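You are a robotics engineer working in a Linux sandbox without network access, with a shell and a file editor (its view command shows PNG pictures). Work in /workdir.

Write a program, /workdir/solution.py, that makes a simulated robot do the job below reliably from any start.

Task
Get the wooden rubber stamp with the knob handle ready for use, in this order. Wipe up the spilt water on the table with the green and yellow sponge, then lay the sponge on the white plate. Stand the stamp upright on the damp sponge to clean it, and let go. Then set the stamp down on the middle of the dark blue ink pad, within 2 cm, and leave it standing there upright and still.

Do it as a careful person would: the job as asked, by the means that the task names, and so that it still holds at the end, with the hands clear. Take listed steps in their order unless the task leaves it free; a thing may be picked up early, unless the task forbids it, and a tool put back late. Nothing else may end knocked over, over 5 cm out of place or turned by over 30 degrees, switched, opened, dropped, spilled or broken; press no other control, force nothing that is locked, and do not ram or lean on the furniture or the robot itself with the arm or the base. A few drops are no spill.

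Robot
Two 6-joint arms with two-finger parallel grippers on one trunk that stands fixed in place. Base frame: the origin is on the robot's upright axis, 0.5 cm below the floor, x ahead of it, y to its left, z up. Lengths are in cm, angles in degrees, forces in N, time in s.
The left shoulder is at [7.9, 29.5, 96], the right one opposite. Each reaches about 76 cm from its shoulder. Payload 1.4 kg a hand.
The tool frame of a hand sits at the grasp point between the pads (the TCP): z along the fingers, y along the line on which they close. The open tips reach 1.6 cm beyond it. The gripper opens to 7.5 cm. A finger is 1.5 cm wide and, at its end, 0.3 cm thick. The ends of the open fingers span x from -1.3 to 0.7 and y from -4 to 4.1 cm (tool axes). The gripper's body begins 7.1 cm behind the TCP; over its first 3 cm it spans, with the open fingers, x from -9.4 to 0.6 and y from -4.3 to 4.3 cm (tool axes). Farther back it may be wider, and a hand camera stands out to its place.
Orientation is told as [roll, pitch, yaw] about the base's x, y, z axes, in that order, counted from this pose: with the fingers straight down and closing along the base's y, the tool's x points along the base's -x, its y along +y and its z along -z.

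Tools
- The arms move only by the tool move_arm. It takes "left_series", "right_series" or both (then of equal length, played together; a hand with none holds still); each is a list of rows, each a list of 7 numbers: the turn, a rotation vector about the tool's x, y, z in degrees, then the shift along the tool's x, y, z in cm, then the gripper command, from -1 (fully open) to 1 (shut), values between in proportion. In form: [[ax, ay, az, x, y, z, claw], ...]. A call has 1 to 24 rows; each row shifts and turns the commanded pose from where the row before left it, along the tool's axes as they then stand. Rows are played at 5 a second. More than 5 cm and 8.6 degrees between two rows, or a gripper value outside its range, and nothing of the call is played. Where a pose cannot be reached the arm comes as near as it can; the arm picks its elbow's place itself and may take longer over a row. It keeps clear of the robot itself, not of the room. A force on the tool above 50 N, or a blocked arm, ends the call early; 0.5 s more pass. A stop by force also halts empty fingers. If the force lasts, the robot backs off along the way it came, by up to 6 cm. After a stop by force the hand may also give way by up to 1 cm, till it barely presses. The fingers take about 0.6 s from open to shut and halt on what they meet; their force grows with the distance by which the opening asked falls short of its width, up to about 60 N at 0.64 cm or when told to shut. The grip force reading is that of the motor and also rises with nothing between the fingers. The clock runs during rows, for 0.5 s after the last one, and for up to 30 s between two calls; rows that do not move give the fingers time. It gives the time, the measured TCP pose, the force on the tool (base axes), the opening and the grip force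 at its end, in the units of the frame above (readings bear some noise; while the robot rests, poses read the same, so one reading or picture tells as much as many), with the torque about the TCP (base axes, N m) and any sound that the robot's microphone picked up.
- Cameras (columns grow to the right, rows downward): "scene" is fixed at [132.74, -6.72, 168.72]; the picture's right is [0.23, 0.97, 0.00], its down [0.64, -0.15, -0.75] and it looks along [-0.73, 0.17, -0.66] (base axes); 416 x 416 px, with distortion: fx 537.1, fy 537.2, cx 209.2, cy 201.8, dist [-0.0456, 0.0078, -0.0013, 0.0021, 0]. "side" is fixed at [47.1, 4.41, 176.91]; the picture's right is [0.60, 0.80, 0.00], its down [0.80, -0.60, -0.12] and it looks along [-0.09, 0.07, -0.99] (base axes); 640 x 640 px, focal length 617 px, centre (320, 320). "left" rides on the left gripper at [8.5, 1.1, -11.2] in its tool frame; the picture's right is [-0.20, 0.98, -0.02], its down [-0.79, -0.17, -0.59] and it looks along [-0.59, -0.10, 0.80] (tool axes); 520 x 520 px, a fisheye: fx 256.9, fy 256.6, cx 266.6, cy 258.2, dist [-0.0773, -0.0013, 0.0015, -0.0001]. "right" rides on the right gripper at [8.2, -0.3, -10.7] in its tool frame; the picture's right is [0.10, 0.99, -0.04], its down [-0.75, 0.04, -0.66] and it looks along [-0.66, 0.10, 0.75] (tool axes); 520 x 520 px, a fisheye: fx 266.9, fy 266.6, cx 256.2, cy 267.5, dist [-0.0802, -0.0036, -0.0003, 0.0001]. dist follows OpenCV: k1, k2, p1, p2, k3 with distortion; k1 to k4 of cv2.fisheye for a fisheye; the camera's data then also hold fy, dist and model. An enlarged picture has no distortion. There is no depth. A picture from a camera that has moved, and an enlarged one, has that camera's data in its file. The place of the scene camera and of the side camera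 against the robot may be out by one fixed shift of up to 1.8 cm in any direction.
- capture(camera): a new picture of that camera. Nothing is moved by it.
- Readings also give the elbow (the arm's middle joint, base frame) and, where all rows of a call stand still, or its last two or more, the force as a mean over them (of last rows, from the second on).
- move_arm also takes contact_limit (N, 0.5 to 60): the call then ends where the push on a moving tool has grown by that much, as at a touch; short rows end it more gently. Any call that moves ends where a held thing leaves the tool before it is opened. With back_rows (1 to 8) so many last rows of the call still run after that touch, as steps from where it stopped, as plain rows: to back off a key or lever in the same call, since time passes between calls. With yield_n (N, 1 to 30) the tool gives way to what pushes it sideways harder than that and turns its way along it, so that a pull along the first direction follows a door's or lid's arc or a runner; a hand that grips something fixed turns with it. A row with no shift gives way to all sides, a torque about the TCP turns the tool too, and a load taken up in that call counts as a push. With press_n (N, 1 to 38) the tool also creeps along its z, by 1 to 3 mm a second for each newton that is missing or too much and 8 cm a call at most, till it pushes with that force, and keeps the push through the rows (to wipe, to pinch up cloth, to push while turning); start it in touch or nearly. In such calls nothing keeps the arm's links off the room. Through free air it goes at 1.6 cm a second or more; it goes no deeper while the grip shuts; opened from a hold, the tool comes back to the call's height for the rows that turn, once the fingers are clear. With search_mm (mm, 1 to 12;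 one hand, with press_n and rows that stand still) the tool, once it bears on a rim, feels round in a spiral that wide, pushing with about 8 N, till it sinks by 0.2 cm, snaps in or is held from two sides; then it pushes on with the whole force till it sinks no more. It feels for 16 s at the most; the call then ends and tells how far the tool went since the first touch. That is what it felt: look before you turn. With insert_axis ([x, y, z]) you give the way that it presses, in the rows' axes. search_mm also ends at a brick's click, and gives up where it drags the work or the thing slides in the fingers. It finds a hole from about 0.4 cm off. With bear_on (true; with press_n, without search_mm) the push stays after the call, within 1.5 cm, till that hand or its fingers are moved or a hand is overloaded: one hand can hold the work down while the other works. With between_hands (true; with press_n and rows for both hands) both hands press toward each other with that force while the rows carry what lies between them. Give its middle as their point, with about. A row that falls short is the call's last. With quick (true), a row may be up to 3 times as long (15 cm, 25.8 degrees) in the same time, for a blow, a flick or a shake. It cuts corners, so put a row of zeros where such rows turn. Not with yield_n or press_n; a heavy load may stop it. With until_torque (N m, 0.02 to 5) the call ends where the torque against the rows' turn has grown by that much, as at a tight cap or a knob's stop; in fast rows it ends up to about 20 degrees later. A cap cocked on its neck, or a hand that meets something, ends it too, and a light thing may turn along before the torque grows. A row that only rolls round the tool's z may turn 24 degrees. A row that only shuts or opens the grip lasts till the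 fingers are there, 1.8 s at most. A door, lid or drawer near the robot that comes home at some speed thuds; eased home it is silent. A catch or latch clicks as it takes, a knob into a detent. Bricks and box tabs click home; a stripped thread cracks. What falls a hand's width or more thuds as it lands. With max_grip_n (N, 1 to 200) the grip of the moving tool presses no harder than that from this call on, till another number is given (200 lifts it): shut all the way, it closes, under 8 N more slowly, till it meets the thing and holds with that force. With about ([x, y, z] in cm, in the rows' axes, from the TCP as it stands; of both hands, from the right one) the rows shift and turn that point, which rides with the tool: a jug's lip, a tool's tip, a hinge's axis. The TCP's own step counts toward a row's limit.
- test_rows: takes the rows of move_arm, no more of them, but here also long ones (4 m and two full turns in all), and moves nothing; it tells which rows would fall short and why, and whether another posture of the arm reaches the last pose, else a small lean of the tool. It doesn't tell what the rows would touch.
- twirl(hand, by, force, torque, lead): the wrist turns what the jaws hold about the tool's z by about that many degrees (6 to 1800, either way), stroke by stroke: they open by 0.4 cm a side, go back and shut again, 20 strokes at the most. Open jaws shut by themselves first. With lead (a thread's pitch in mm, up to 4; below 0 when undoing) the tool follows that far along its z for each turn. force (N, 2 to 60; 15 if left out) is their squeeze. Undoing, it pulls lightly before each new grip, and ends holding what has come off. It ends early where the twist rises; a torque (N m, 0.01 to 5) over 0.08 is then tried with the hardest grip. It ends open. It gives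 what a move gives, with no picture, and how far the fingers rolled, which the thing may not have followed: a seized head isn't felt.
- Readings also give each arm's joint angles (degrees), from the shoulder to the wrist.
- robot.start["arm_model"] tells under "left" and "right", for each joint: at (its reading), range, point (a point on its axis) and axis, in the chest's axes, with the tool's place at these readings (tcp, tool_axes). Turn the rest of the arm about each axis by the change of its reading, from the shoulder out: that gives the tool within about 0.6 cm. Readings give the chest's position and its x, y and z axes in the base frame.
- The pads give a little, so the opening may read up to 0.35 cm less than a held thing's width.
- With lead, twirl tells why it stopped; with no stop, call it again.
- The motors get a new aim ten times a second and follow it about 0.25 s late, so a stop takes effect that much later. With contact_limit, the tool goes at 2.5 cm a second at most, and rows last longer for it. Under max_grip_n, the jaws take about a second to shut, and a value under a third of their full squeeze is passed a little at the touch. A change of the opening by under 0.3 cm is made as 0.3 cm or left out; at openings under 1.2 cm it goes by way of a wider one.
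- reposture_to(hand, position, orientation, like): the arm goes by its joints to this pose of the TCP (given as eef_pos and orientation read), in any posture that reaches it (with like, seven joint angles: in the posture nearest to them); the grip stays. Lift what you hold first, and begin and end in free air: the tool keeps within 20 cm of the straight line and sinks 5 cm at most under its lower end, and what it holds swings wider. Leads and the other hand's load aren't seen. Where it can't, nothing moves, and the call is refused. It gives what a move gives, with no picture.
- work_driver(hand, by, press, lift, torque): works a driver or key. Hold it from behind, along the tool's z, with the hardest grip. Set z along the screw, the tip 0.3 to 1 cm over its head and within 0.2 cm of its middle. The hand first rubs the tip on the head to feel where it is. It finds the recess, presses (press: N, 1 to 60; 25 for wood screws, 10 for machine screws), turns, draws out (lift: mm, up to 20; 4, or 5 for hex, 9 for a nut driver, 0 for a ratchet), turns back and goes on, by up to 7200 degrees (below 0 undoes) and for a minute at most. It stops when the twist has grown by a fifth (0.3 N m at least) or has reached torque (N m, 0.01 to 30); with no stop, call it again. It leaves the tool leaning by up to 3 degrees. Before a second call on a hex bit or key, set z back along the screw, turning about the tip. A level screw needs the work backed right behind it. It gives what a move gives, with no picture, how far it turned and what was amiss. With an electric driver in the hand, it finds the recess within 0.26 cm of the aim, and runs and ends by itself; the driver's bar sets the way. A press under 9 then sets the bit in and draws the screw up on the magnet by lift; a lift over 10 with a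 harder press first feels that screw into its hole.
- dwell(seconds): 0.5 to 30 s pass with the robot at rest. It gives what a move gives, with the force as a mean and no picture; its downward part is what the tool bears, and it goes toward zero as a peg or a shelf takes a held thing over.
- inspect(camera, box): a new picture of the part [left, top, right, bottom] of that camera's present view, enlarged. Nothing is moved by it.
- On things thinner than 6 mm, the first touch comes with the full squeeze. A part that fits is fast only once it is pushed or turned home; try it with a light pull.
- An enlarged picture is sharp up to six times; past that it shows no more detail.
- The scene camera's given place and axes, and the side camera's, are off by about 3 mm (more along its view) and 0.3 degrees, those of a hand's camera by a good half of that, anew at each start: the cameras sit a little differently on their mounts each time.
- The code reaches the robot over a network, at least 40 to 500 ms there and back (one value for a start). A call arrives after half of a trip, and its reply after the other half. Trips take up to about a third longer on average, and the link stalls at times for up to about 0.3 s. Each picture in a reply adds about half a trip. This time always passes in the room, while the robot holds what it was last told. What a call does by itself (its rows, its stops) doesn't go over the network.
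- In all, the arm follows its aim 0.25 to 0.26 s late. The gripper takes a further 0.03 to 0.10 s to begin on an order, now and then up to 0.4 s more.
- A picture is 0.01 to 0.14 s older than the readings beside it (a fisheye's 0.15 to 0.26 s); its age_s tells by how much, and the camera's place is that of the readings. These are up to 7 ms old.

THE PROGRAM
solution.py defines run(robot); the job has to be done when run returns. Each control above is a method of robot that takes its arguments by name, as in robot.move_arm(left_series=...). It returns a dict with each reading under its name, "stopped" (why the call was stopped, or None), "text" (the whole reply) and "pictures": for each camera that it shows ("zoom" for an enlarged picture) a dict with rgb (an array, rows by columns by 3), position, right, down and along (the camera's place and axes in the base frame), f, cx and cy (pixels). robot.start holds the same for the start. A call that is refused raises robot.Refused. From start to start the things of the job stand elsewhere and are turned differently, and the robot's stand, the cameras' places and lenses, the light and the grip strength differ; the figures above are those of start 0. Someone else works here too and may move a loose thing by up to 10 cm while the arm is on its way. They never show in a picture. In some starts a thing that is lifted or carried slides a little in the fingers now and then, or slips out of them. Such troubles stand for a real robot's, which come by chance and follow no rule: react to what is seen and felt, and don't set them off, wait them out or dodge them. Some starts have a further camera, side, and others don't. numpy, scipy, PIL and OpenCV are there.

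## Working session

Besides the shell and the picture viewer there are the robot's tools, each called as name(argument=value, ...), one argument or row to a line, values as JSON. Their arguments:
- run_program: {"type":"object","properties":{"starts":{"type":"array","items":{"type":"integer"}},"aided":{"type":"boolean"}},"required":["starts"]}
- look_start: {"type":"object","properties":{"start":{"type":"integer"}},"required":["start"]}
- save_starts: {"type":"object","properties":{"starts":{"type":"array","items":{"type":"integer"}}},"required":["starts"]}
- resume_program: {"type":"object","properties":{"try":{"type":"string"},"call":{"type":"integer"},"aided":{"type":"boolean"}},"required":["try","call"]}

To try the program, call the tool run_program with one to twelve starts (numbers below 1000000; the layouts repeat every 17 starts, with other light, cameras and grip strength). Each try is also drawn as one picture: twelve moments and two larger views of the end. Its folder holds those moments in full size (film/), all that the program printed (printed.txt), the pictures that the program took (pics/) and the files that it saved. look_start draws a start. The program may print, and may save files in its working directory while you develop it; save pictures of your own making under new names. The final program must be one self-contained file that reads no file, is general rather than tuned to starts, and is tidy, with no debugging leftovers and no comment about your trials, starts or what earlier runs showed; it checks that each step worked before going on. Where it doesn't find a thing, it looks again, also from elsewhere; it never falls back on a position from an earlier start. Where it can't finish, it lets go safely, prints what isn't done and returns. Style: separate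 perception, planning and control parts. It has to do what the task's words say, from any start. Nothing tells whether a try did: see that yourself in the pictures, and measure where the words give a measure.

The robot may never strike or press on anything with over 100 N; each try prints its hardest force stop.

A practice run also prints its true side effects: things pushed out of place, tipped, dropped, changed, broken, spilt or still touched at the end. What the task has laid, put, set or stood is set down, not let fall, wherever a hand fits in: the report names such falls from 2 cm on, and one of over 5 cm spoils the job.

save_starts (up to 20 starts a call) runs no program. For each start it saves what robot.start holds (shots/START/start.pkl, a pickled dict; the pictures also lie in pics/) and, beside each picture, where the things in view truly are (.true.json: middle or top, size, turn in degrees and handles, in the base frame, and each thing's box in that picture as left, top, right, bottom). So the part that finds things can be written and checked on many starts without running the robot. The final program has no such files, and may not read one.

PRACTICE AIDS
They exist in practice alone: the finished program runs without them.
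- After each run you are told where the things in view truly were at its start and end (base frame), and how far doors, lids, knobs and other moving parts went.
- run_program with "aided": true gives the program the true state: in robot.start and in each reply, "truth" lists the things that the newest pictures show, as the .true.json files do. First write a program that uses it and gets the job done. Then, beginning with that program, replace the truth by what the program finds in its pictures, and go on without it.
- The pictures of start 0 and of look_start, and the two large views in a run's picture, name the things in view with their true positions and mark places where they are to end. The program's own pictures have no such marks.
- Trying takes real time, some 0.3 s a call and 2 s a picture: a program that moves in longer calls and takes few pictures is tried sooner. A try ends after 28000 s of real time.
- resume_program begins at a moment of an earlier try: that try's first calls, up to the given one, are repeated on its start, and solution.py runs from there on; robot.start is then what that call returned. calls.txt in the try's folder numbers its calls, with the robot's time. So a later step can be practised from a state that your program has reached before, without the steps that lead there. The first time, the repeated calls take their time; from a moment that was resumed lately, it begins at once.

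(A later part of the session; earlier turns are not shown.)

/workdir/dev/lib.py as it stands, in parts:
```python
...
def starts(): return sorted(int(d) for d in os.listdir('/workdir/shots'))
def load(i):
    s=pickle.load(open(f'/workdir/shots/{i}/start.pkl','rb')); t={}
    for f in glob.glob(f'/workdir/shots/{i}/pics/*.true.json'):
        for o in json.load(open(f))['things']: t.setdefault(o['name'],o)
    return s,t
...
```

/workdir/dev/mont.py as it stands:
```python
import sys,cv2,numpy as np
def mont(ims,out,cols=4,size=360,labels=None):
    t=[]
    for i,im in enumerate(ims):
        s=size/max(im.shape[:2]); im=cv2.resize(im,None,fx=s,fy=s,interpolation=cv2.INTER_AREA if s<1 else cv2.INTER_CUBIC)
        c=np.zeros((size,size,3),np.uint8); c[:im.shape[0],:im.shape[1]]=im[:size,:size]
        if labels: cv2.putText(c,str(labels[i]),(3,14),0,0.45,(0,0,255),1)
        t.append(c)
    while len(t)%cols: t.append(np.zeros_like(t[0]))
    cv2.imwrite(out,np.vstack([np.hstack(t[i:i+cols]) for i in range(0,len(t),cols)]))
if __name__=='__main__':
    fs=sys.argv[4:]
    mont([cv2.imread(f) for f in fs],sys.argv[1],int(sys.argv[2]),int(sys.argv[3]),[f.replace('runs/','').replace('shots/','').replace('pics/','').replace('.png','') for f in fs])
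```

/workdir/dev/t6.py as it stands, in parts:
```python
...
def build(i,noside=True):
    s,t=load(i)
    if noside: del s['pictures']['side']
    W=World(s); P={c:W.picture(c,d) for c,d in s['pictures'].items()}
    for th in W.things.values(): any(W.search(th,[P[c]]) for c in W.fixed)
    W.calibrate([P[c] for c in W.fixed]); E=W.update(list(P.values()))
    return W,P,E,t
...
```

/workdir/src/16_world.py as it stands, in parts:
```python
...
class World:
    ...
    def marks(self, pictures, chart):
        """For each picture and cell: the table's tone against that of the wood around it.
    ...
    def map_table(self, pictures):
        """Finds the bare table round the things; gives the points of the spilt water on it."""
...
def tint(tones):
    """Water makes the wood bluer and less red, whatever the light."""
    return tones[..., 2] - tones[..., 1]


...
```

```bash
cd /workdir && cat src/30_planning.py; cat dev/lib.py; cat dev/t8.py; cat dev/t6.py
```

```text
# ----------------------------------------------------------------------------
# Planning
# ----------------------------------------------------------------------------

OPEN = 7.5
HOVER = 2.5  # how high a held thing is carried over what lies below it
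TIP_GAP = 0.8  # how far the fingertips stay above the sponge's underside
KNOB_IN_HAND = np.array([-0.6, 0.0, -0.3])
RELAY_COST = 7.0
YAWS = np.arange(-180, 180, 10)


class Trouble(Exception):
    """A step can't be done."""


def skin(points, spacing):
    """Points spread over the convex body with these corners."""
    hull = ConvexHull(points)
    shares = np.array([(a, b, 12 - a - b) for a in range(13) for b in range(13 - a)]) / 12
    spread = np.vstack([points, *(shares @ hull.points[hull.simplices])])
    return spread[np.unique(np.floor(spread / spacing), axis=0, return_index=True)[1]]


def hand_skin(arm, opening):
    solids = gripper_shape(round(opening, 1))
    return np.vstack([skin(solid.points, 2 if index < 2 else 4.5)
                      for index, solid in enumerate(solids)]
                     + [arm.housing, grid((1, 4), [0], [-12])])


def box_distance(points, low, high):
    beyond = np.maximum(low - points, points - high)
    return np.linalg.norm(np.maximum(beyond, 0), axis=-1) + np.minimum(beyond.max(-1), 0)


def line_distance(points, a, b):
    share = np.clip((points - a) @ (b - a) / np.sum((b - a) ** 2), 0, 1)
    return np.linalg.norm(points - a - share[..., None] * (b - a), axis=-1)


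def carried(poses, points):
    """The points as each of the poses carries them."""
    poses = np.asarray(poses)
    return points @ poses[:, :3, :3].transpose(0, 2, 1) + poses[:, None, :3, 3]


def tool_axes(yaw, tilt):
    """Fingers that lean from straight down by tilt, toward the direction yaw."""
    return turn([0, 0, yaw]) @ turn([0, -tilt, 0]) @ FINGERS_DOWN


def resting(thing, point, yaw):
    """The pose in which the thing stands properly on that point."""
    if thing.name == "sponge" and tilt_of(thing.pose) > 90:
        return level(point + UP * SPONGE_SIZE[2], yaw) @ frame(axes=turn([180, 0, 0]))
    return level(point, yaw)


def backed_off(pose, distance):
    """The pose from which the open hand comes in, and to which it withdraws."""
    return shifted(pose, distance * unit(UP - 0.6 * pose[:3, 2]))


def grasps(thing):
    """Tool poses that take hold of the thing, and how little each is liked."""
    pose, options = thing.pose, []
    tips = grid((-1.3, 0.7), [0], [1.6])
    if thing.name == "sponge":
        middle = apply(pose, UP * SPONGE_SIZE[2] / 2)
        for yaw, tilt in product(yaw_of(pose) + np.array([0, 180]), (-12, 0, 10, 20, 28, 35, 40, 45)):
            axes = tool_axes(yaw, tilt)
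            height = TIP_GAP - SPONGE_SIZE[2] / 2 - (tips @ axes[2]).min()
            options.append((frame(middle + height * UP, axes), ((tilt - 8) / 25) ** 2))
    else:
        knob, axis = apply(pose, UP * KNOB_HEIGHT), pose[:3, 2]
        if tilt_of(pose) < 25:
            choices = product(YAWS, (0, 10, 20, 30, 38, 45, 50, 55, 60))
        else:
            heading = np.degrees(np.arctan2(axis[1], axis[0]))
            choices = product((heading, heading + 180), range(-45, 46, 5))
        for yaw, tilt in choices:
            axes = tool_axes(yaw, tilt)
            place = knob - axes @ KNOB_IN_HAND
            place[2] = max(place[2], apply(pose, thing.points)[:, 2].min() + 0.3
                           - (tips @ axes[2]).min())
            slant = np.degrees(np.arccos(-axes[:, 2] @ axis))
            options.append((frame(place, axes), ((slant - 15) / 30) ** 2))
    poses, dislike = zip(*options)
    return np.array(poses), np.array(dislike)


class Planner:
    """Chooses poses and paths for one arm in the world as it now stands."""

    def __init__(self, world, arm):
        self.world, self.arm = world, arm
        self.other = next(other for other in world.arms.values() if other is not arm)
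        self.open_hand = hand_skin(arm, OPEN)

    def room(self, points, ignore=()):
        """The points' distance from the things, the shelf and the other arm."""
        distances = [box_distance(points - self.arm.error[6:], *SHELF) - 0.7]
        for thing in self.world.standing():
            if thing.name in ignore:
                continue
            local = apply(inverse(thing.pose), points)
            if thing.name == "plate":
                radial = np.stack([np.hypot(local[..., 0], local[..., 1]), local[..., 2]], -1)
                distances.append(box_distance(radial, -9, [PLATE_RADIUS * thing.scale, PLATE_HEIGHT]))
            else:
                distances += [box_distance(local, part.points.min(0), part.points.max(0))
                              for part in thing.parts]
        spine, hand = self.other.spine(self.other.angles), self.other.hand.pose
        distances += [line_distance(points, a, b) - 6.5 for a, b in zip(spine, spine[1:])]
        distances.append(box_distance(apply(inverse(hand), points), (-10, -7.5, -14), (11, 7.5, 2)) - 1)
        return np.min(distances, 0)

    def strain(self, poses):
        """How awkward the poses are for the joints; infinite out of reach."""
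        angles, spare = self.arm.solve(poses)
        spare = np.minimum(spare, self.arm.solve(frame(HOVER * UP) @ poses)[1] + 1.5)
        cost = ((np.maximum(14 - spare, 0) / 6) ** 2 + ((angles[:, 4] - 90) / 35) ** 2
                + (angles[:, 5] / 90) ** 2)
        return np.where(spare > 3, cost, np.inf)

    def crowding(self, poses, points, ignore):
        """How near the poses bring these points to anything; infinite where they touch."""
        points = carried(poses, points)
        room = self.room(points, ignore).min(1)
        low = points[..., 2] < self.world.table + 4
        clutter = np.where(low, ZONE.read(self.world.clutter, points), 9).min(1)
        return np.where(room > 0.4, np.maximum(2.5 - room, 0) ** 2 + np.maximum(1.5 - clutter, 0),
                        np.inf)

    def cost(self, poses, ignore):
        """The cost of working with the hand in each of the poses."""
        poses = np.asarray(poses)
        distinct, back = np.unique(poses.reshape(-1, 16).round(4) + 0.0, axis=0, return_inverse=True)
        distinct = distinct.reshape(-1, 4, 4)
        cost = self.strain(distinct)
        body = self.open_hand[self.open_hand[:, 2] < -3]
        height = carried(distinct, body)[..., 2].min(1) - self.world.table
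        cost += np.where(height > 0.8, np.maximum(2.5 - height, 0) ** 2, np.inf)
        fine = np.isfinite(cost)
        if fine.any():
            cost[fine] += self.crowding(distinct[fine], self.open_hand, ignore)
        return cost[back.ravel()].reshape(poses.shape[:-2])

    def places(self, thing, grips, point, support):
        """For each grip: the cost of setting the thing down on the point, and the best yaw."""
        goal = resting(thing, point, 0)
        facing = np.array([yaw_of(goal @ grip @ frame(axes=turn([0, 0, 90]))) for grip in grips])
        yaws = YAWS - facing[:, None]
        poses = [[resting(thing, point, yaw) @ grip for yaw in row] for grip, row in zip(grips, yaws)]
        cost = self.cost(poses, (thing.name, support))
        return cost.min(1), yaws[np.arange(len(grips)), cost.argmin(1)]

    def free_spot(self, thing, near=None):
        """A free place on the table: near that point, or handy for both arms."""
        points = ZONE.points(self.world.table)[::4, ::4].reshape(-1, 3)
        radius = np.linalg.norm(thing.points[:, :2], axis=1).max()
        room = np.minimum(self.room(points, [thing.name]), ZONE.read(self.world.clutter, points))
        reach = [np.linalg.norm((points - arm.kinematics.base)[:, :2], axis=1)
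                 for arm in (self.arm, self.other)]
        cost = (np.maximum(radius + 5 - room, 0) ** 2 + ZONE.read(self.world.outside, points)
                + np.maximum(SHELF[1, 0] + 15 - points[:, 0], 0))
        if near is None:
            cost += sum(((r - 42) / 6) ** 2 for r in reach)
        else:
            cost += 0.5 * np.linalg.norm((points - near)[:, :2], axis=1)
        return points[cost.argmin()]

    def strokes(self, sponge, grip, water):
        """The best way to wipe: its cost, and the sponge's poses at the two ends of the stroke."""
        options = []
        for yaw, way in product(YAWS[::2], (0, 1)):
            axes = turn([0, 0, yaw])
            low, high = (water @ axes).min(0), (water @ axes).max(0)
            middle, half = axes @ (low + high) / 2, (high - low) / 2
            missed = max(half[1 - way] + 1 - SPONGE_SIZE[1 - way] / 2, 0)
            for before, after in ((1.5, 1.5), (3, -1), (-1, 3), (-1, -1)):
                ends = [resting(sponge, middle + reach * axes[:, way], yaw)
                        for reach in (-half[way] - before, half[way] + after)]
                options.append((ends, 3 * missed + 0.4 * (3 - before - after)))
        ends, cost = map(np.array, zip(*options))
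        cost = cost + self.cost(ends @ grip, ["sponge"]).max(1)
        fine = np.isfinite(cost)
        if fine.any():
            rim = skin(sponge.points, 2.5)
            cost[fine] += self.crowding(ends[fine].reshape(-1, 4, 4), rim, ["sponge"]).reshape(-1, 2).max(1)
        return cost.min(), ends[cost.argmin()]

    def grasp(self, thing, support, water=None):
        """The cost and tool pose of the best grasp for all that is to be done with the thing."""
        poses, cost = grasps(thing)
        cost = cost + self.cost(poses, [thing.name]) + 0.3 * self.cost(
            [backed_off(pose, 4) for pose in poses], [thing.name])
        poses, cost = poses[np.isfinite(cost)], cost[np.isfinite(cost)]
        if not len(poses):
            return np.inf, None
        grips = inverse(thing.pose) @ poses
        direct = self.places(thing, grips, self.world.top(support), support)[0]
        spot = self.free_spot(thing)
        relay = RELAY_COST + self.places(thing, grips, spot, None)[0]
        onward = np.minimum(direct, relay)
        if water is not None:
            onward += [self.strokes(thing, grip, water)[0] for grip in grips]
            onward = np.minimum(onward, relay + 3 * RELAY_COST)
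        return (cost + onward).min(), poses[(cost + onward).argmin()]

    def route(self, goal, load=None):
        """True poses that lead to the goal, round or over whatever stands in the way."""
        arm, start = self.arm, self.arm.hand.pose
        points, floor = hand_skin(arm, arm.opening), STAMP_HEIGHT + 1
        if load:
            points, floor = np.vstack([points, apply(load.local, skin(load.points, 2))]), HOVER
        change = arm.solve([goal])[0][0] - arm.angles
        way = goal[:3, 3] - start[:3, 3]
        count = int(max(np.linalg.norm(way) / 1.5, abs(change).max() / 4)) + 2
        shares = np.linspace(0, 1, count)[:, None]
        swept = np.array([arm.pose_at(arm.angles + share * change) for share in shares])
        straight = start[:3, 3] + shares * way
        aside = np.sin(np.pi * shares) * unit(np.cross(UP, way))
        best, best_cost = None, np.inf
        for places in [swept[:, :3, 3]] + [straight + k * aside for k in (0, 5, -5, 10, -10, 16, -16)]:
            path = swept.copy()
            path[:, :3, 3] = places
            lifts = self.lifts(path, points, floor)
            if lifts is None:
                continue
            path[:, 2, 3] += lifts
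            path = np.array(between(start, path[0], 1)[:-1] + list(path) + between(path[-1], goal, 1))
            spare = arm.solve(path)[1]
            if spare.min() < min(0.5, spare[0] - 0.5):
                continue
            cost = (np.linalg.norm(np.diff(path[:, :3, 3], axis=0), axis=1).sum()
                    + (4 if load else 1) * lifts.max() + max(8 - spare.min(), 0))
            if load:
                cost += 0.5 * np.maximum(4 - ZONE.read(self.world.clutter, places), 0).sum()
            if cost < best_cost:
                best, best_cost = path, cost
        if best is None:
            raise Trouble(f"the {arm.side} hand has no clear path")
        return best

    def lifts(self, path, points, floor):
        """How far each pose of the path has to be raised to be clear, smoothed along it."""
        points = carried(path, points)
        height = points[..., 2].min(1) - self.world.table
        room = self.room(points).min(1)
        steps = np.arange(len(path))

        def demand(values, wanted):
            """What is wanted, less what the path's own ends lack of it."""
            return np.minimum(wanted, np.minimum(values[0] + 0.7 * steps, values[-1] + 0.7 * steps[::-1]))

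        lifts, needed = np.maximum(demand(height, floor) - height, 0), demand(room, 2.0) - 0.01
        for _ in range(30):
            tight = self.room(points + lifts[:, None, None] * UP).min(1) < needed
            if not tight.any():
                return np.max(lifts - 1.0 * abs(steps - steps[:, None]), 1)
            lifts = lifts + 0.7 * tight
        return None

    def lookout(self, heading=0, reach=19):
        """A pose high up from which the hand camera sees the table; by default the resting one."""
        inward = -np.sign(self.arm.kinematics.base[1])
        place = self.arm.kinematics.base + self.arm.error[6:] + turn([0, 0, inward * heading]) @ [reach, 0, 9]
        return frame(place, tool_axes(inward * (heading + 15), 22))


import pickle, json, glob, os, sys, time
for _f in sorted(glob.glob('/workdir/src/*.py')): exec(compile(open(_f).read(),_f,'exec'))
from mont import mont
np.set_printoptions(precision=2,suppress=True,linewidth=170)
NAMES={'sponge':'sponge','plate':'side plate','pad':'ink pad','stamp':'rubber stamp'}
def starts(): return sorted(int(d) for d in os.listdir('/workdir/shots'))
def load(i):
    s=pickle.load(open(f'/workdir/shots/{i}/start.pkl','rb')); t={}
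    for f in glob.glob(f'/workdir/shots/{i}/pics/*.true.json'):
        for o in json.load(open(f))['things']: t.setdefault(o['name'],o)
    return s,t
def true_poses(t):
    z=t['ink pad']['foot_top_z'][0]; out={}
    for n,k in NAMES.items():
        o=t[k]
        if n=='sponge':
            c=np.array(o['corners'])[:,:2]; a=c[1]-c[0]+c[2]-c[3]; b=c[2]-c[1]+c[3]-c[0]; d=a if np.linalg.norm(a)>np.linalg.norm(b) else b; yaw=np.degrees(np.arctan2(d[1],d[0]))
        else: yaw=o['yaw']
        out[n]=level([*o['centre'][:2],z],yaw)
    return out
def rpose(r,h): return frame(r[h+'_eef_pos'],Rotation.from_euler('xyz',r[h+'_orientation'],degrees=True).as_matrix()@np.diag([-1.,1,-1]))
def overlay(pic,edges,S=2,extra=()):
    im=cv2.resize(pic.rgb[:,:,::-1].astype(np.uint8),None,fx=S,fy=S,interpolation=cv2.INTER_CUBIC)
    def dots(P,col):
        for u in pic.pixels(P): cv2.circle(im,tuple(int(round((v+.5)*S*16-8)) for v in np.clip(u,-5000,5000)),14,col,-1,cv2.LINE_AA,4)
    for e in edges:
        if e.picture is not pic: continue
        T=e.thing.pose
        for part in e.thing.parts: dots(apply(T,part.outline(apply(inverse(T),pic.eye)/e.thing.scale,0.3 if e.thing.name=='stamp' else 0.6)[0]*e.thing.scale),(255,0,255))
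        if len(e.points):
            ok=abs(e.misses())<0.06+2*e.noise; P=apply(T,e.points*e.thing.scale); dots(P[ok],(0,255,0)); dots(P[~ok],(0,0,255))
    for s,T,m in extra: dots(apply(T,s.outline(apply(inverse(T),pic.eye),0.5)[0]),(255,255,0))
    return im
from t6 import *
def desc(arm,T):
    q,sp=arm.solve([T]); return 'tilt %.0f q5 %.0f q6 %.0f sp %.0f'%(180-tilt_of(T),q[0,4],q[0,5],sp[0])
def setq(arm,T): arm.angles=arm.solve([T])[0][0]; arm.hand.reset(arm.pose_at(arm.angles))
for i in ([int(a) for a in sys.argv[1:]] or range(17)):
    W,P,E,t=build(i,False); w=W.map_table(list(P.values())); PL={s:Planner(W,a) for s,a in W.arms.items()}
    for p in PL.values(): p.route(p.lookout()); setq(p.arm,p.lookout())
    print('--',i)
    for name,sup,wat in (('sponge','plate',w),('stamp','sponge',None),('stamp','pad',None)):
      for rep in range(3):
        th=W.things[name]; t0=time.time(); o={s:p.grasp(th,sup,wat) for s,p in PL.items()}; s=min(o,key=lambda s:o[s][0]); p=PL[s]; G=inverse(th.pose)@o[s][1]; t1=time.time()-t0
        p.route(backed_off(o[s][1],5))
        c,y=p.places(th,[G],W.top(sup),sup); pt=W.top(sup); spot=p.free_spot(th); c2,y2=p.places(th,[G],spot,None); relay=c[0]>c2[0]+RELAY_COST
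        if relay: y=y2; pt=spot
        ws=''
        if wat is not None: wc,e=p.strokes(th,G,wat); ws='wipe %.1f len %.0f'%(wc,gap(*e)[0]); wat=None
        goal=resting(th,pt,y[0]); setq(p.arm,shifted(o[s][1],UP*HOVER)); W.hold(th,p.arm,inverse(G)); r=p.route(shifted(goal@G,UP*HOVER),th)
        print(' ',name,sup,s,'%.1f %.1f'%(o['left'][0],o['right'][0]),desc(p.arm,o[s][1]),ws,'RELAY %s'%spot if relay else '','->',desc(p.arm,goal@G),'top %.0f'%((r@inverse(G))[:,2,3].max()-W.table),'t %.1f'%t1)
        W.stand(th,goal); setq(p.arm,backed_off(goal@G,5)); p.route(p.lookout()); setq(p.arm,p.lookout())
        if not relay: break
from lib import *
def build(i,noside=True):
    s,t=load(i)
    if noside: del s['pictures']['side']
    W=World(s); P={c:W.picture(c,d) for c,d in s['pictures'].items()}
    for th in W.things.values(): any(W.search(th,[P[c]]) for c in W.fixed)
    W.calibrate([P[c] for c in W.fixed]); E=W.update(list(P.values()))
    return W,P,E,t
if __name__=='__main__':
  ims=[];lab=[]
  for i in ([int(a) for a in sys.argv[2:]] or sorted(starts(),key=lambda i:i%17)):
    W,P,E,t=build(i,sys.argv[1]=='n'); t0=time.time(); w=W.map_table(list(P.values())); TP=true_poses(t); m=W.things['pad'].place-TP['pad'][:3,3]
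    ag=[agreement([e for e in E if e.picture is P[c]]) for c in SIDES]
    print(i%17,i,(w.mean(0)-m)[:2].round(1) if len(w) else None,len(w)/4,'' if min(ag)>.7 else ag,end=' | ')
    if i<18:
        L=W.survey(list(P.values()),ZONE).mean(0); im=cv2.applyColorMap(np.clip(128+L.filled(0)*900,0,255).astype(np.uint8),cv2.COLORMAP_JET); im[L.mask]=0
        im[W.clutter==0]=(255,0,255); im[(W.inland>0)&(W.inland<.8)]=255; ims.append(im); lab.append(i)
  print(time.time()-t0)
  cv2.imwrite('/workdir/pics/m.png',np.vstack([np.hstack(ims[k:k+6]) for k in (0,6,12)]))
```

```bash
cd /workdir && cat dev/t7.py dev/probe2.py dev/mont.py; ls runs/*; ls runs/005_start0/pics | head; head -30 runs/005_start0/calls.txt; python3 - <<'E'
import pickle
L=pickle.load(open('runs/005_start0/log.pkl','rb'))
print(type(L),len(L))
for e in L[:6]:
    print(type(e), [type(x) for x in e] if isinstance(e,(list,tuple)) else e.keys())
E
```

```text
import lib
from t6 import *
PUD={0:(27.1,21.7),1:(30.1,21.2),2:(31,20.2),3:(32.6,18.6),4:(30.9,21.9),5:(28.2,22.5),6:(24.2,16.4),7:(26,18),8:(28.6,18.8),9:(32.5,18),10:(26.3,20.6),11:(23.4,19.2),12:(27.5,22.9),13:(35.6,19.2),14:(26.2,20.9),15:(59,19),16:(32,19)}
good=[];bad=[]
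for i in starts():
    W,P,E,t=build(i,True); lib.STAT=[]; w=W.map_table(list(P.values())); n=0
    for c in lib.STAT:
        if np.linalg.norm(np.array(c[:2])-PUD[i%17])<6: good.append(c); n+=1
        elif c[7]>0.02: bad.append([i]+c)
    if n!=1: print('miss',i,n)
print('x y area light red blue ratio contrast elong std score'); print(np.percentile(good,[0,10,50,90,100],axis=0)); bad=np.array(bad); print(len(bad)); print(bad[np.argsort(-bad[:,-1])][:32])
DOWN=np.diag([-1.,1,-1])
def pose_of(r,h): return frame(r[h+'_eef_pos'],Rotation.from_euler('xyz',r[h+'_orientation'],degrees=True).as_matrix()@DOWN)
def tool(p,yaw,tilt): return frame(p,turn([0,0,yaw])@turn([0,-tilt,0])@DOWN)
def run(robot):
    s=robot.start; last=s; log=[('start',s,s['pictures'])]
    K={h:Kinematics(s['arm_model'][h],frame(s['chest position'])) for h in ('left','right')}
    cmd={h:pose_of(s,h) for h in K}
    def go(h,T,g=-1,cams=(),tag=''):
        nonlocal last
        path=between(cmd[h],T,2.5,6); rows=[]; a=cmd[h]
        for b in path:
            d=inverse(a)@b; rows.append([*turn_vector(d[:3,:3]),*d[:3,3],g]); a=b
        rows+= [[0]*6+[g]]*2
        alt=pose_of(last,h)@inverse(cmd[h])@T
        q,sp=K[h].solve(path)
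        for k in range(0,len(rows),24): last=robot.move_arm(**{h+'_series':[list(map(float,r)) for r in rows[k:k+24]]})
        cmd[h]=T; M=pose_of(last,h); qm=np.array(last[h+'_joint angles'])[[0,1,3,4,5,6]]
        print(h,T[:3,3],'spare %.0f'%sp.min(),last['stopped'],'err',np.round(M[:3,3]-T[:3,3],2),np.round(turn_vector(M[:3,:3]@T[:3,:3].T),1),'alt',np.round(M[:3,3]-alt[:3,3],2),'dq',np.round(qm-q[-1],1),'fk',np.round(gap(K[h].forward(qm)[0],M),2),'F',last[h+'_mean force'])
        pics={}
        for c in cams: pics[c]=robot.capture(camera=c)['pictures'][c]
        log.append((h,last,pics))
    go('right',tool([30,-35,98],0,0),cams=['right'])
    go('left',tool([35,25,100],-30,10),cams=['left','scene','side'])
    for p,y,t in [([35,20,90],-30,0),([38,10,90],-30,20),([41,-2,86],-40,20),([41,-2,92],-40,40),([50,9,92],-20,20),([50,9,92],-20,45),([62,4,92],-24,50),([55,27,90],0,25),([45,20,92],-10,0),([45,20,92],-70,0),([45,20,92],50,0),([33,18,85],-20,0),([33,18,85],-20,30)]:
        go('left',tool(p,y,t),cams=['left'])
    go('left',tool([45,15,92],80,0),cams=['left','scene','side'])
    T=tool([60,10,105],-20,88)
    go('left',T,cams=['left','scene','side'])
    go('left',T@frame(axes=turn([0,0,90])),cams=['left','scene','side'])
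    go('left',T,g=0,cams=['left','scene','side'])
    go('left',tool([30,32,98],0,0),cams=['left'])
    for p,y,t in [([35,-10,90],30,0),([41,-2,86],-40,0),([41,-2,88],40,30),([50,9,92],40,45),([60,0,92],30,50)]:
        go('right',tool(p,y,t),cams=['right'])
    pickle.dump(log,open('log.pkl','wb'))
import sys,cv2,numpy as np
def mont(ims,out,cols=4,size=360,labels=None):
    t=[]
    for i,im in enumerate(ims):
        s=size/max(im.shape[:2]); im=cv2.resize(im,None,fx=s,fy=s,interpolation=cv2.INTER_AREA if s<1 else cv2.INTER_CUBIC)
        c=np.zeros((size,size,3),np.uint8); c[:im.shape[0],:im.shape[1]]=im[:size,:size]
        if labels: cv2.putText(c,str(labels[i]),(3,14),0,0.45,(0,0,255),1)
        t.append(c)
    while len(t)%cols: t.append(np.zeros_like(t[0]))
    cv2.imwrite(out,np.vstack([np.hstack(t[i:i+cols]) for i in range(0,len(t),cols)]))
if __name__=='__main__':
    fs=sys.argv[4:]
    mont([cv2.imread(f) for f in fs],sys.argv[1],int(sys.argv[2]),int(sys.argv[3]),[f.replace('runs/','').replace('shots/','').replace('pics/','').replace('.png','') for f in fs])
runs/002_start0:
calls.txt
film
film.png
log.pkl
pics
printed.txt
solution.py

runs/005_start0:
calls.txt
film
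film.png
log.pkl
pics
printed.txt
solution.py
000_left.json
000_left.png
000_right.json
000_right.png
000_scene.json
000_scene.png
000_side.json
000_side.png
002_right.json
002_right.png
1 3.2 s move_arm
2 3.3 s capture
3 5.5 s move_arm
4 5.6 s capture
5 5.7 s capture
6 5.8 s capture
7 7.9 s move_arm
8 8.0 s capture
9 10.0 s move_arm
10 10.1 s capture
11 12.3 s move_arm
12 12.4 s capture
13 14.2 s move_arm
14 14.3 s capture
15 16.5 s move_arm
16 16.6 s capture
17 18.6 s move_arm
18 18.7 s capture
19 21.0 s move_arm
20 21.1 s capture
21 24.1 s move_arm
22 24.2 s capture
23 26.2 s move_arm
24 26.3 s capture
25 29.3 s move_arm
26 29.4 s capture
27 34.4 s move_arm
28 34.5 s capture
29 38.0 s move_arm
30 38.0 s capture
<class 'list'> 26
<class 'tuple'> [<class 'str'>, <class 'dict'>, <class 'dict'>]
<class 'tuple'> [<class 'str'>, <class 'dict'>, <class 'dict'>]
<class 'tuple'> [<class 'str'>, <class 'dict'>, <class 'dict'>]
<class 'tuple'> [<class 'str'>, <class 'dict'>, <class 'dict'>]
<class 'tuple'> [<class 'str'>, <class 'dict'>, <class 'dict'>]
<class 'tuple'> [<class 'str'>, <class 'dict'>, <class 'dict'>]
```

View /workdir/start0/pics/000_scene.png

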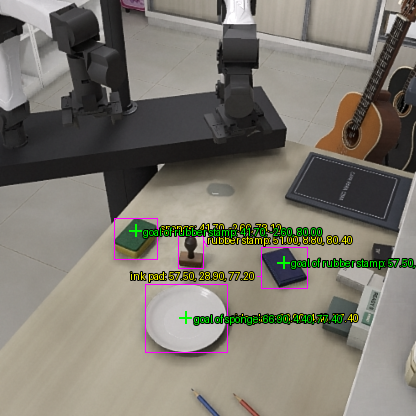

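View /workdir/start0/pics/000_side.png

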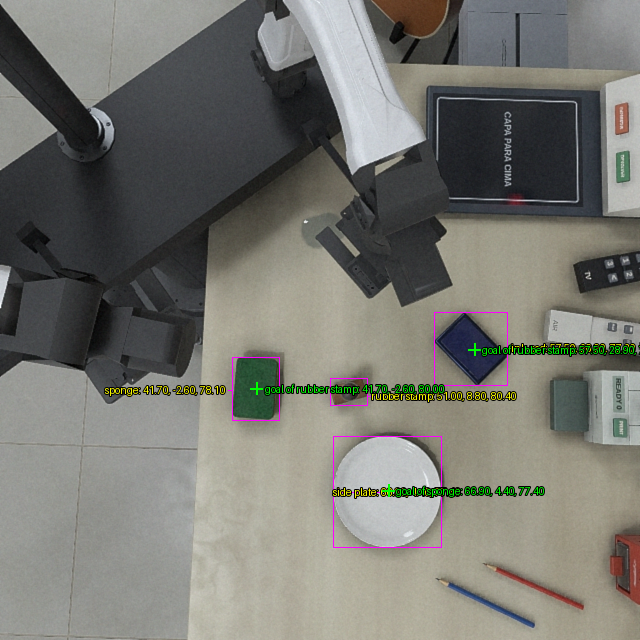

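```bash
cd /workdir && cat > build.sh <<'E'
#!/bin/sh
# ./build.sh [debug]
cd /workdir
cat src/*.py > solution.py
if [ "$1" = debug ]; then cat dev/debug_tail.py >> solution.py; fi
python3 -m py_compile solution.py && rm -rf __pycache__
E
chmod +x build.sh
cat > dev/t7.py <<'E'
from t6 import *
PUD={0:(27.1,21.7),1:(30.1,21.2),2:(31,20.2),3:(32.6,18.6),4:(30.9,21.9),5:(28.2,22.5),6:(24.2,16.4),7:(26,18),8:(28.6,18.8),9:(32.5,18),10:(26.3,20.6),11:(23.4,19.2),12:(27.5,22.9),13:(35.6,19.2),14:(26.2,20.9),15:(59,19),16:(32,19)}
t0=time.time()
for i in starts():
    W,P,E,t=build(i,sys.argv[1]=='n'); w=W.map_table(list(P.values()))
    d=np.linalg.norm(w.mean(0)[:2]-PUD[i%17]) if len(w) else -1
    print(i,'%.1f'%d,len(w)//4,end=' | ')
print(time.time()-t0)
E
cd dev; export OMP_NUM_THREADS=1; python3 t7.py n > /tmp/a.txt & python3 t7.py s > /tmp/b.txt; wait; cat /tmp/a.txt /tmp/b.txt
python3 - <<'E'
import pickle
L=pickle.load(open('/workdir/runs/005_start0/log.pkl','rb'))
print(L[3][1]['text']); print(L[3][1].keys()); print(L[3][1]['truth'])
E
```

```text
0 0.7 36 | 1 1.1 32 | 2 1.3 27 | 3 0.7 30 | 4 1.1 32 | 5 1.8 33 | 6 1.5 37 | 7 1.4 34 | 8 1.4 37 | 9 0.9 38 | 10 1.1 35 | 11 0.9 36 | 12 0.7 34 | 13 1.8 39 | 14 0.5 36 | 15 3.1 30 | 16 0.8 34 | 17 0.9 37 | 18 1.0 34 | 19 1.1 32 | 20 1.2 35 | 21 1.4 36 | 22 1.7 35 | 23 1.1 36 | 24 1.5 35 | 25 1.2 36 | 26 1.7 35 | 27 1.0 35 | 28 1.2 36 | 29 1.0 33 | 30 1.1 34 | 31 1.4 38 | 32 1.3 38 | 33 1.3 33 | 34 0.6 36 | 35 1.3 33 | 36 0.7 38 | 37 0.7 35 | 38 0.8 32 | 39 1.5 32 | 40 1.3 38 | 41 1.1 38 | 42 0.7 32 | 43 0.7 34 | 44 1.4 35 | 45 2.0 33 | 46 0.6 35 | 47 1.2 35 | 48 0.9 29 | 49 3.0 33 | 50 1.3 33 | 66 2.9 32 | 83 1.8 30 | 500001 1.7 35 | 500002 -1.0 0 | 500003 1.0 32 | 900004 1.9 36 | 900005 1.2 37 | 900006 0.8 32 | 900007 1.1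 34 | 81.51317071914673
0 1.2 37 | 1 1.4 33 | 2 1.3 28 | 3 1.0 31 | 4 0.8 32 | 5 1.4 34 | 6 1.3 38 | 7 1.0 33 | 8 1.2 37 | 9 0.9 37 | 10 0.9 36 | 11 1.0 35 | 12 0.6 34 | 13 1.5 39 | 14 0.8 38 | 15 2.7 29 | 16 0.7 32 | 17 1.0 36 | 18 1.1 35 | 19 1.0 33 | 20 1.4 36 | 21 1.2 36 | 22 1.3 36 | 23 1.1 36 | 24 1.6 34 | 25 1.2 36 | 26 1.2 35 | 27 1.0 35 | 28 1.2 37 | 29 1.0 32 | 30 1.1 34 | 31 1.3 39 | 32 1.2 37 | 33 1.1 33 | 34 1.1 37 | 35 1.1 32 | 36 1.0 38 | 37 0.9 35 | 38 0.7 32 | 39 1.4 32 | 40 1.1 37 | 41 0.5 38 | 42 0.9 33 | 43 0.7 32 | 44 1.0 37 | 45 1.6 34 | 46 0.8 36 | 47 1.4 37 | 48 1.4 30 | 49 2.2 33 | 50 1.2 33 | 66 2.7 32 | 83 1.5 30 | 500001 1.7 35 | 500002 -1.0 0 | 500003 1.2 31 | 900004 1.3 36 | 900005 1.2 38 | 900006 0.9 32 | 900007 1.1 35 | 100.51898789405823
clock: 7.9
left_eef_pos: [34.93, 19.95, 90.3]
left_orientation: [-0.2, -0.5, -30.3]
left_force: [-0.6, 1.6, 0.7]
left_mean force: [-1.2, 0.91, 1.04]
left_torque: [0.0, 0.08, -0.07]
left_opening: 7.49
left_finger_force: 0.0
left_joint angles: [20.4, 18.6, 0.0, 100.4, 60.5, 89.7, -9.9]
left_elbow: [15.81, 26.4, 121.01]
right_eef_pos: [29.69, -35.13, 97.95]
right_orientation: [-0.4, 0.3, -0.3]
right_force: [-1.9, 0.6, -0.8]
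right_mean force: [-2.08, 0.62, -1.28]
right_torque: [-0.06, 0.04, -0.01]
right_opening: 7.49
right_finger_force: 0.1
right_joint angles: [-10.2, 3.1, 0.0, 101.6, 75.5, 90.4, -9.9]
right_elbow: [9.4, -30.59, 122.4]
left joints allow a turn about the tool's z of: [110.0, -130.0]
chest position: [0.02, -0.01, 96.0]
chest axes: [[1.0, 0.0, 0.0], [0.0, 1.0, 0.0], [0.0, 0.0, 1.0]]
dict_keys(['stopped', 'text', 'clock', 'left_eef_pos', 'left_orientation', 'left_force', 'left_mean force', 'left_torque', 'left_opening', 'left_finger_force', 'left_joint angles', 'left_elbow', 'right_eef_pos', 'right_orientation', 'right_force', 'right_mean force', 'right_torque', 'right_opening', 'right_finger_force', 'right_joint angles', 'right_elbow', "left joints allow a turn about the tool's z of", 'chest position', 'chest axes', 'truth', 'pictures'])
[{'name': 'sponge', 'centre': [41.7, -2.6, 78.1], 'corners': [[36.4, -1.9, 79.4], [43.2, -7.8, 76.8], [47.1, -3.3, 79.4], [40.4, 2.6, 78.2]], 'top_z': 79.7}, {'name': 'side plate', 'centre': [66.9, 4.4, 77.4], 'size': [16.9, 16.7, 1.9], 'yaw': 18.0, 'tilt': 0, 'foot_top_z': [76.5, 78.4]}, {'name': 'rubber stamp', 'centre': [51.0, 8.8, 80.4], 'size': [5.4, 3.0, 7.9], 'yaw': 69.0, 'tilt': 0, 'foot_top_z': [76.5, 84.4]}, {'name': 'ink pad', 'centre': [57.5, 28.9, 77.2], 'size': [10.0, 7.0, 1.4], 'yaw': -173.0, 'tilt': 0, 'foot_top_z': [76.5, 77.9]}, {'name': 'pedestal pen drawer', 'centre': [35.2, 35.4, 55.3], 'handles': [[23.3, 20.4, 63.5]], 'moves': 'slides', 'axis': [-0.62, -0.78, 0.0], 'now': 5.59, 'shut_open': [0.0, 38.0]}, {'name': 'television remote three button', 'centre': [60.0, 54.9, 79.0], 'handles': [[60.0, 54.9, 79.3]], 'moves': 'slides', 'axis': [0.0, 0.0, -1.0], 'now': -0.0, 'shut_open': [0.0, 0.2]}, {'name': 'television remote back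 button', 'centre': [62.0, 53.9, 79.0], 'handles': [[62.0, 53.9, 79.3]], 'moves': 'slides', 'axis': [0.0, 0.0, -1.0], 'now': -0.0, 'shut_open': [0.0, 0.2]}, {'name': 'air conditioner remote turbo button', 'centre': [68.1, 48.7, 79.0], 'handles': [[68.1, 48.7, 79.3]], 'moves': 'slides', 'axis': [0.0, 0.0, -1.0], 'now': -0.0, 'shut_open': [0.0, 0.2]}]
```

```bash
cd /workdir && cat runs/005_start0/printed.txt | cut -c1-220; python3 dev/mont.py pics/m.png 4 400 shots/500002/pics/*.png
```

```text
right [ 30. -35.  98.] spare 5 None err [-0.31 -0.14 -0.05] [-0.4  0.3 -0.3] alt [-0.31 -0.14 -0.05] dq [-0.2 -0.4  0.6 -0.   0.4  0.1] fk [0.03 0.05] F [-3.2, 0.72, -1.82]
left [ 35.  25. 100.] spare 12 None err [-0.03  0.   -0.19] [0.2 0.4 0.4] alt [-0.04 -0.02 -0.19] dq [0.1 0.3 0.1 0.  0.3 0.4] fk [0.02 0.07] F [3.16, -1.39, 1.37]
left [35. 20. 90.] spare 19 None err [-0.07 -0.05  0.3 ] [-0.4 -0.3 -0.3] alt [ 0.   -0.09  0.51] dq [ 0.  -0.7  0.1  0.1 -0.3 -0.3] fk [0.04 0.05] F [-1.2, 0.91, 1.04]
left [38. 10. 90.] spare 31 None err [-0.01  0.12 -0.2 ] [ 0.2  0.8 -0.5] alt [ 0.11  0.19 -0.59] dq [-0.3  0.7 -0.6  0.6 -0.4 -0.6] fk [0.08 0.14] F [3.6, -1.63, 0.49]
left [41. -2. 86.] spare 22 None err [0.09 0.08 0.38] [-0.5 -0.2  0.1] alt [ 0.25 -0.03  0.67] dq [-0.2 -0.6  0.2 -0.1 -0.3 -0.1] fk [0.03 0.05] F [-2.48, 2.81, 0.07]
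left [41. -2. 92.] spare 25 None err [-0.09  0.01 -0.58] [ 0.5  0.8 -0. ] alt [-0.16 -0.13 -0.96] dq [ 0.   0.9 -0.2  0.3 -0.2  0.1] fk [0.05 0.07] F [4.4, -3.53, 0.45]
left [50.  9. 92.] spare 14 None err [-0.1  -0.06  0.37] [-0.4 -0.5 -0.5] alt [-0.02 -0.07  0.99] dq [ 0.1 -0.9  0.6 -0.4 -0.2 -0.4] fk [0.05 0.06] F [-7.54, 3.52, -1.83]
left [50.  9. 92.] spare 19 None err [-0.02  0.02 -0.54] [0.2 1.1 0.1] alt [ 0.08  0.08 -0.91] dq [-0.1  1.  -0.6  0.7 -0.3  0.3] fk [0.05 0.08] F [5.66, -2.17, -0.03]
left [62.  4. 92.] spare 16 None err [-0.18 -0.13  0.62] [-0.4 -0.5  0.6] alt [-0.17 -0.17  1.41] dq [ 0.2 -0.9  0.5 -0.2  0.6  0.6] fk [0.1  0.04] F [-8.9, 3.85, -1.05]
left [55. 27. 90.] spare 17 None err [-0.16 -0.16 -0.57] [-0.1  0.6 -0.3] alt [ 0.26  0.06 -0.98] dq [ 0.2  0.4  0.5 -0.4 -0.2 -0.2] fk [0.07 0.16] F [-2.41, 0.26, -1.72]
left [45. 20. 92.] spare 11 None err [0.01 0.1  0.35] [ 0.  -0.5 -0.1] alt [0.19 0.2  0.8 ] dq [-0.  -0.5  0.1 -0.1  0.1 -0.2] fk [0.04 0.11] F [-7.2, 2.15, -1.43]
left [45. 20. 92.] spare 11 None err [ 0.02  0.02 -0.41] [0.3 0.7 0.4] alt [ 0.01 -0.08 -0.76] dq [-0.   1.  -0.6  0.4 -0.1  0.4] fk [0.05 0.1 ] F [2.89, -0.57, -0.01]
left [45. 20. 92.] spare 11 None err [-0.1  -0.05 -0.5 ] [ 0.   0.6 -0.7] alt [-0.12 -0.07 -0.09] dq [ 0.1  0.8 -0.  -0.  -0.1 -0.6] fk [0.02 0.06] F [7.72, -1.79, 0.79]
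left [33. 18. 85.] spare 17 None err [-0.07  0.07 -0.18] [0.1 0.6 0.5] alt [ 0.13 -0.03  0.19] dq [-0.2  0.6 -0.2  0.2 -0.2  0.3] fk [0.02 0.06] F [2.53, -0.8, -1.06]
left [33. 18. 85.] spare 34 None err [-0.01  0.06 -0.04] [0.3 0.6 0.1] alt [ 0.06 -0.01  0.14] dq [-0.1  0.5 -0.7  0.8  0.1  0.1] fk [0.02 0.01] F [3.4, -0.44, -0.26]
left [45. 15. 92.] spare 17 None err [-0.03 -0.03  0.26] [ 0.2 -0.6 -0.6] alt [-0.1  -0.08  0.45] dq [ 0.2 -0.5  0.1 -0.2  0.3 -0.4] fk [0.05 0.06] F [-7.0, 1.81, -1.83]
left [ 60.  10. 105.] spare 19 None err [-0.15 -0.12  0.28] [-0.2  0.1  0. ] alt [ 0.08  0.11 -0.13] dq [ 0.1 -0.4 -0.2  0.5  0.3  0.3] fk [0.1  0.15] F [-3.22, 0.63, 0.67]
left [ 60.  10. 105.] spare 28 None err [0.12 0.03 0.71] [-0.6 -0.5  0. ] alt [0.27 0.15 0.43] dq [-0.1 -0.3 -0.7  0.3 -0.1  0.3] fk [0.04 0.06] F [0.5, 0.66, 2.83]
left [ 60.  10. 105.] spare 34 None err [-0.02 -0.13 -1.08] [ 0.7  0.9 -0.1] alt [-0.14 -0.16 -1.79] dq [ 0.1  0.9  0.3 -0.1  0.1 -0.3] fk [0.03 0.02] F [0.03, -0.39, -2.09]
left [30. 32. 98.] spare 13 None err [ 0.2  -0.22  0.25] [-0.1 -0.8 -0.2] alt [ 0.28 -0.23  0.59] dq [ 0.5 -0.3 -0.5 -0.1 -0.1  0.3] fk [0.03 0.06] F [-1.14, -0.99, 0.45]
right [ 35. -10.  90.] spare 14 None err [-0.14 -0.11  0.06] [-0.1  0.1  0.1] alt [0.07 0.11 0.31] dq [-0.1 -0.3  0.4  0.1 -0.  -0.2] fk [0.08 0.11] F [-5.27, -3.87, -1.4]
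right [41. -2. 86.] spare 17 None err [-0.15 -0.16  0.31] [ 0.  -0.1  0.2] alt [ 0.01 -0.06  0.27] dq [-0.1 -0.8  0.7 -0.1  0.1 -0.3] fk [0.06 0.07] F [-6.16, -4.38, -0.67]
right [41. -2. 88.] spare 18 None err [ 0.08 -0.2  -0.39] [-0.8  0.4 -0.6] alt [ 0.23 -0.04 -0.7 ] dq [-0.1  0.7 -0.4  0.4  0.5  0.3] fk [0.05 0.1 ] F [3.14, 2.11, -0.18]
right [50.  9. 92.] spare 17 None err [-0.07 -0.19  0.28] [-0.1 -0.1  0.2] alt [-0.29  0.05  0.88] dq [-0.1 -0.5  0.2  0.3 -0.1 -0.3] fk [0.05 0.01] F [-5.1, -4.75, -0.79]
right [60.  0. 92.] spare 15 None err [-0.25 -0.27  0.27] [-0.4  0.1 -0.2] alt [-0.2  -0.11 -0.04] dq [ 0.  -0.8  0.6  0.4  0.3 -0.1] fk [0.04 0.03] F [-8.27, -4.62, -0.76]
```

View /workdir/pics/m.png

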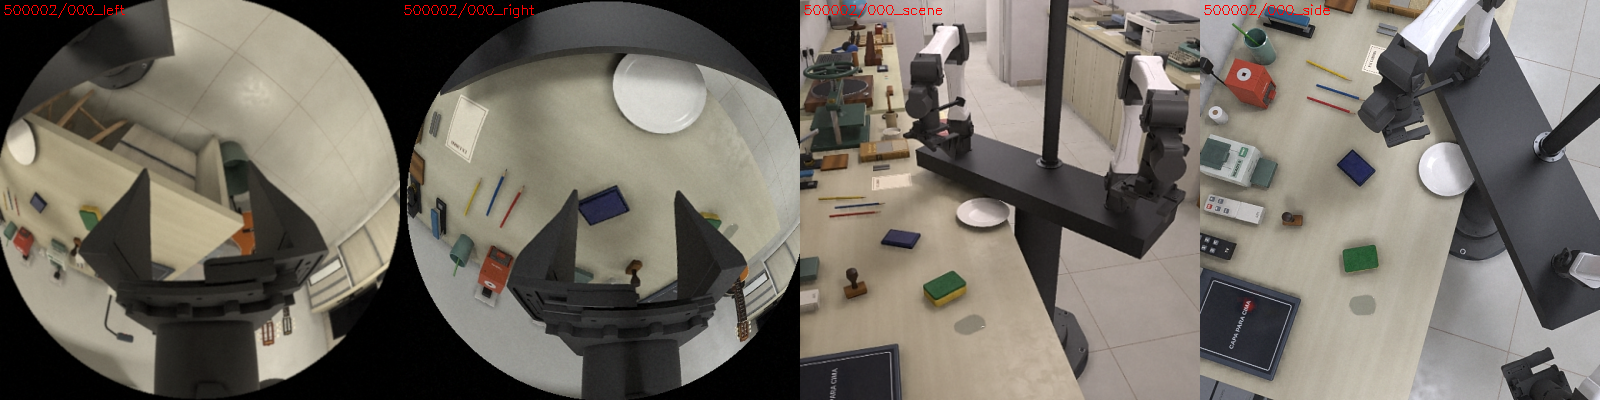

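```bash
cd /workdir/dev && cat > t9.py <<'E'
from t6 import *
i=int(sys.argv[1])
W,P,E,t=build(i,False)
L=W.marks(list(P.values()),ZONE)
ims=[]
for l in list(L)+[L.mean(0)]:
    im=cv2.applyColorMap(np.clip(128+tint(l).filled(0)*900,0,255).astype(np.uint8),cv2.COLORMAP_JET); im[np.ma.getmaskarray(l)[...,0]]=0; ims.append(im)
mont(ims,'/workdir/pics/m.png',5,320,list(P)+['mean'])
E
python3 t9.py 500002
```

```text
(no output)
```

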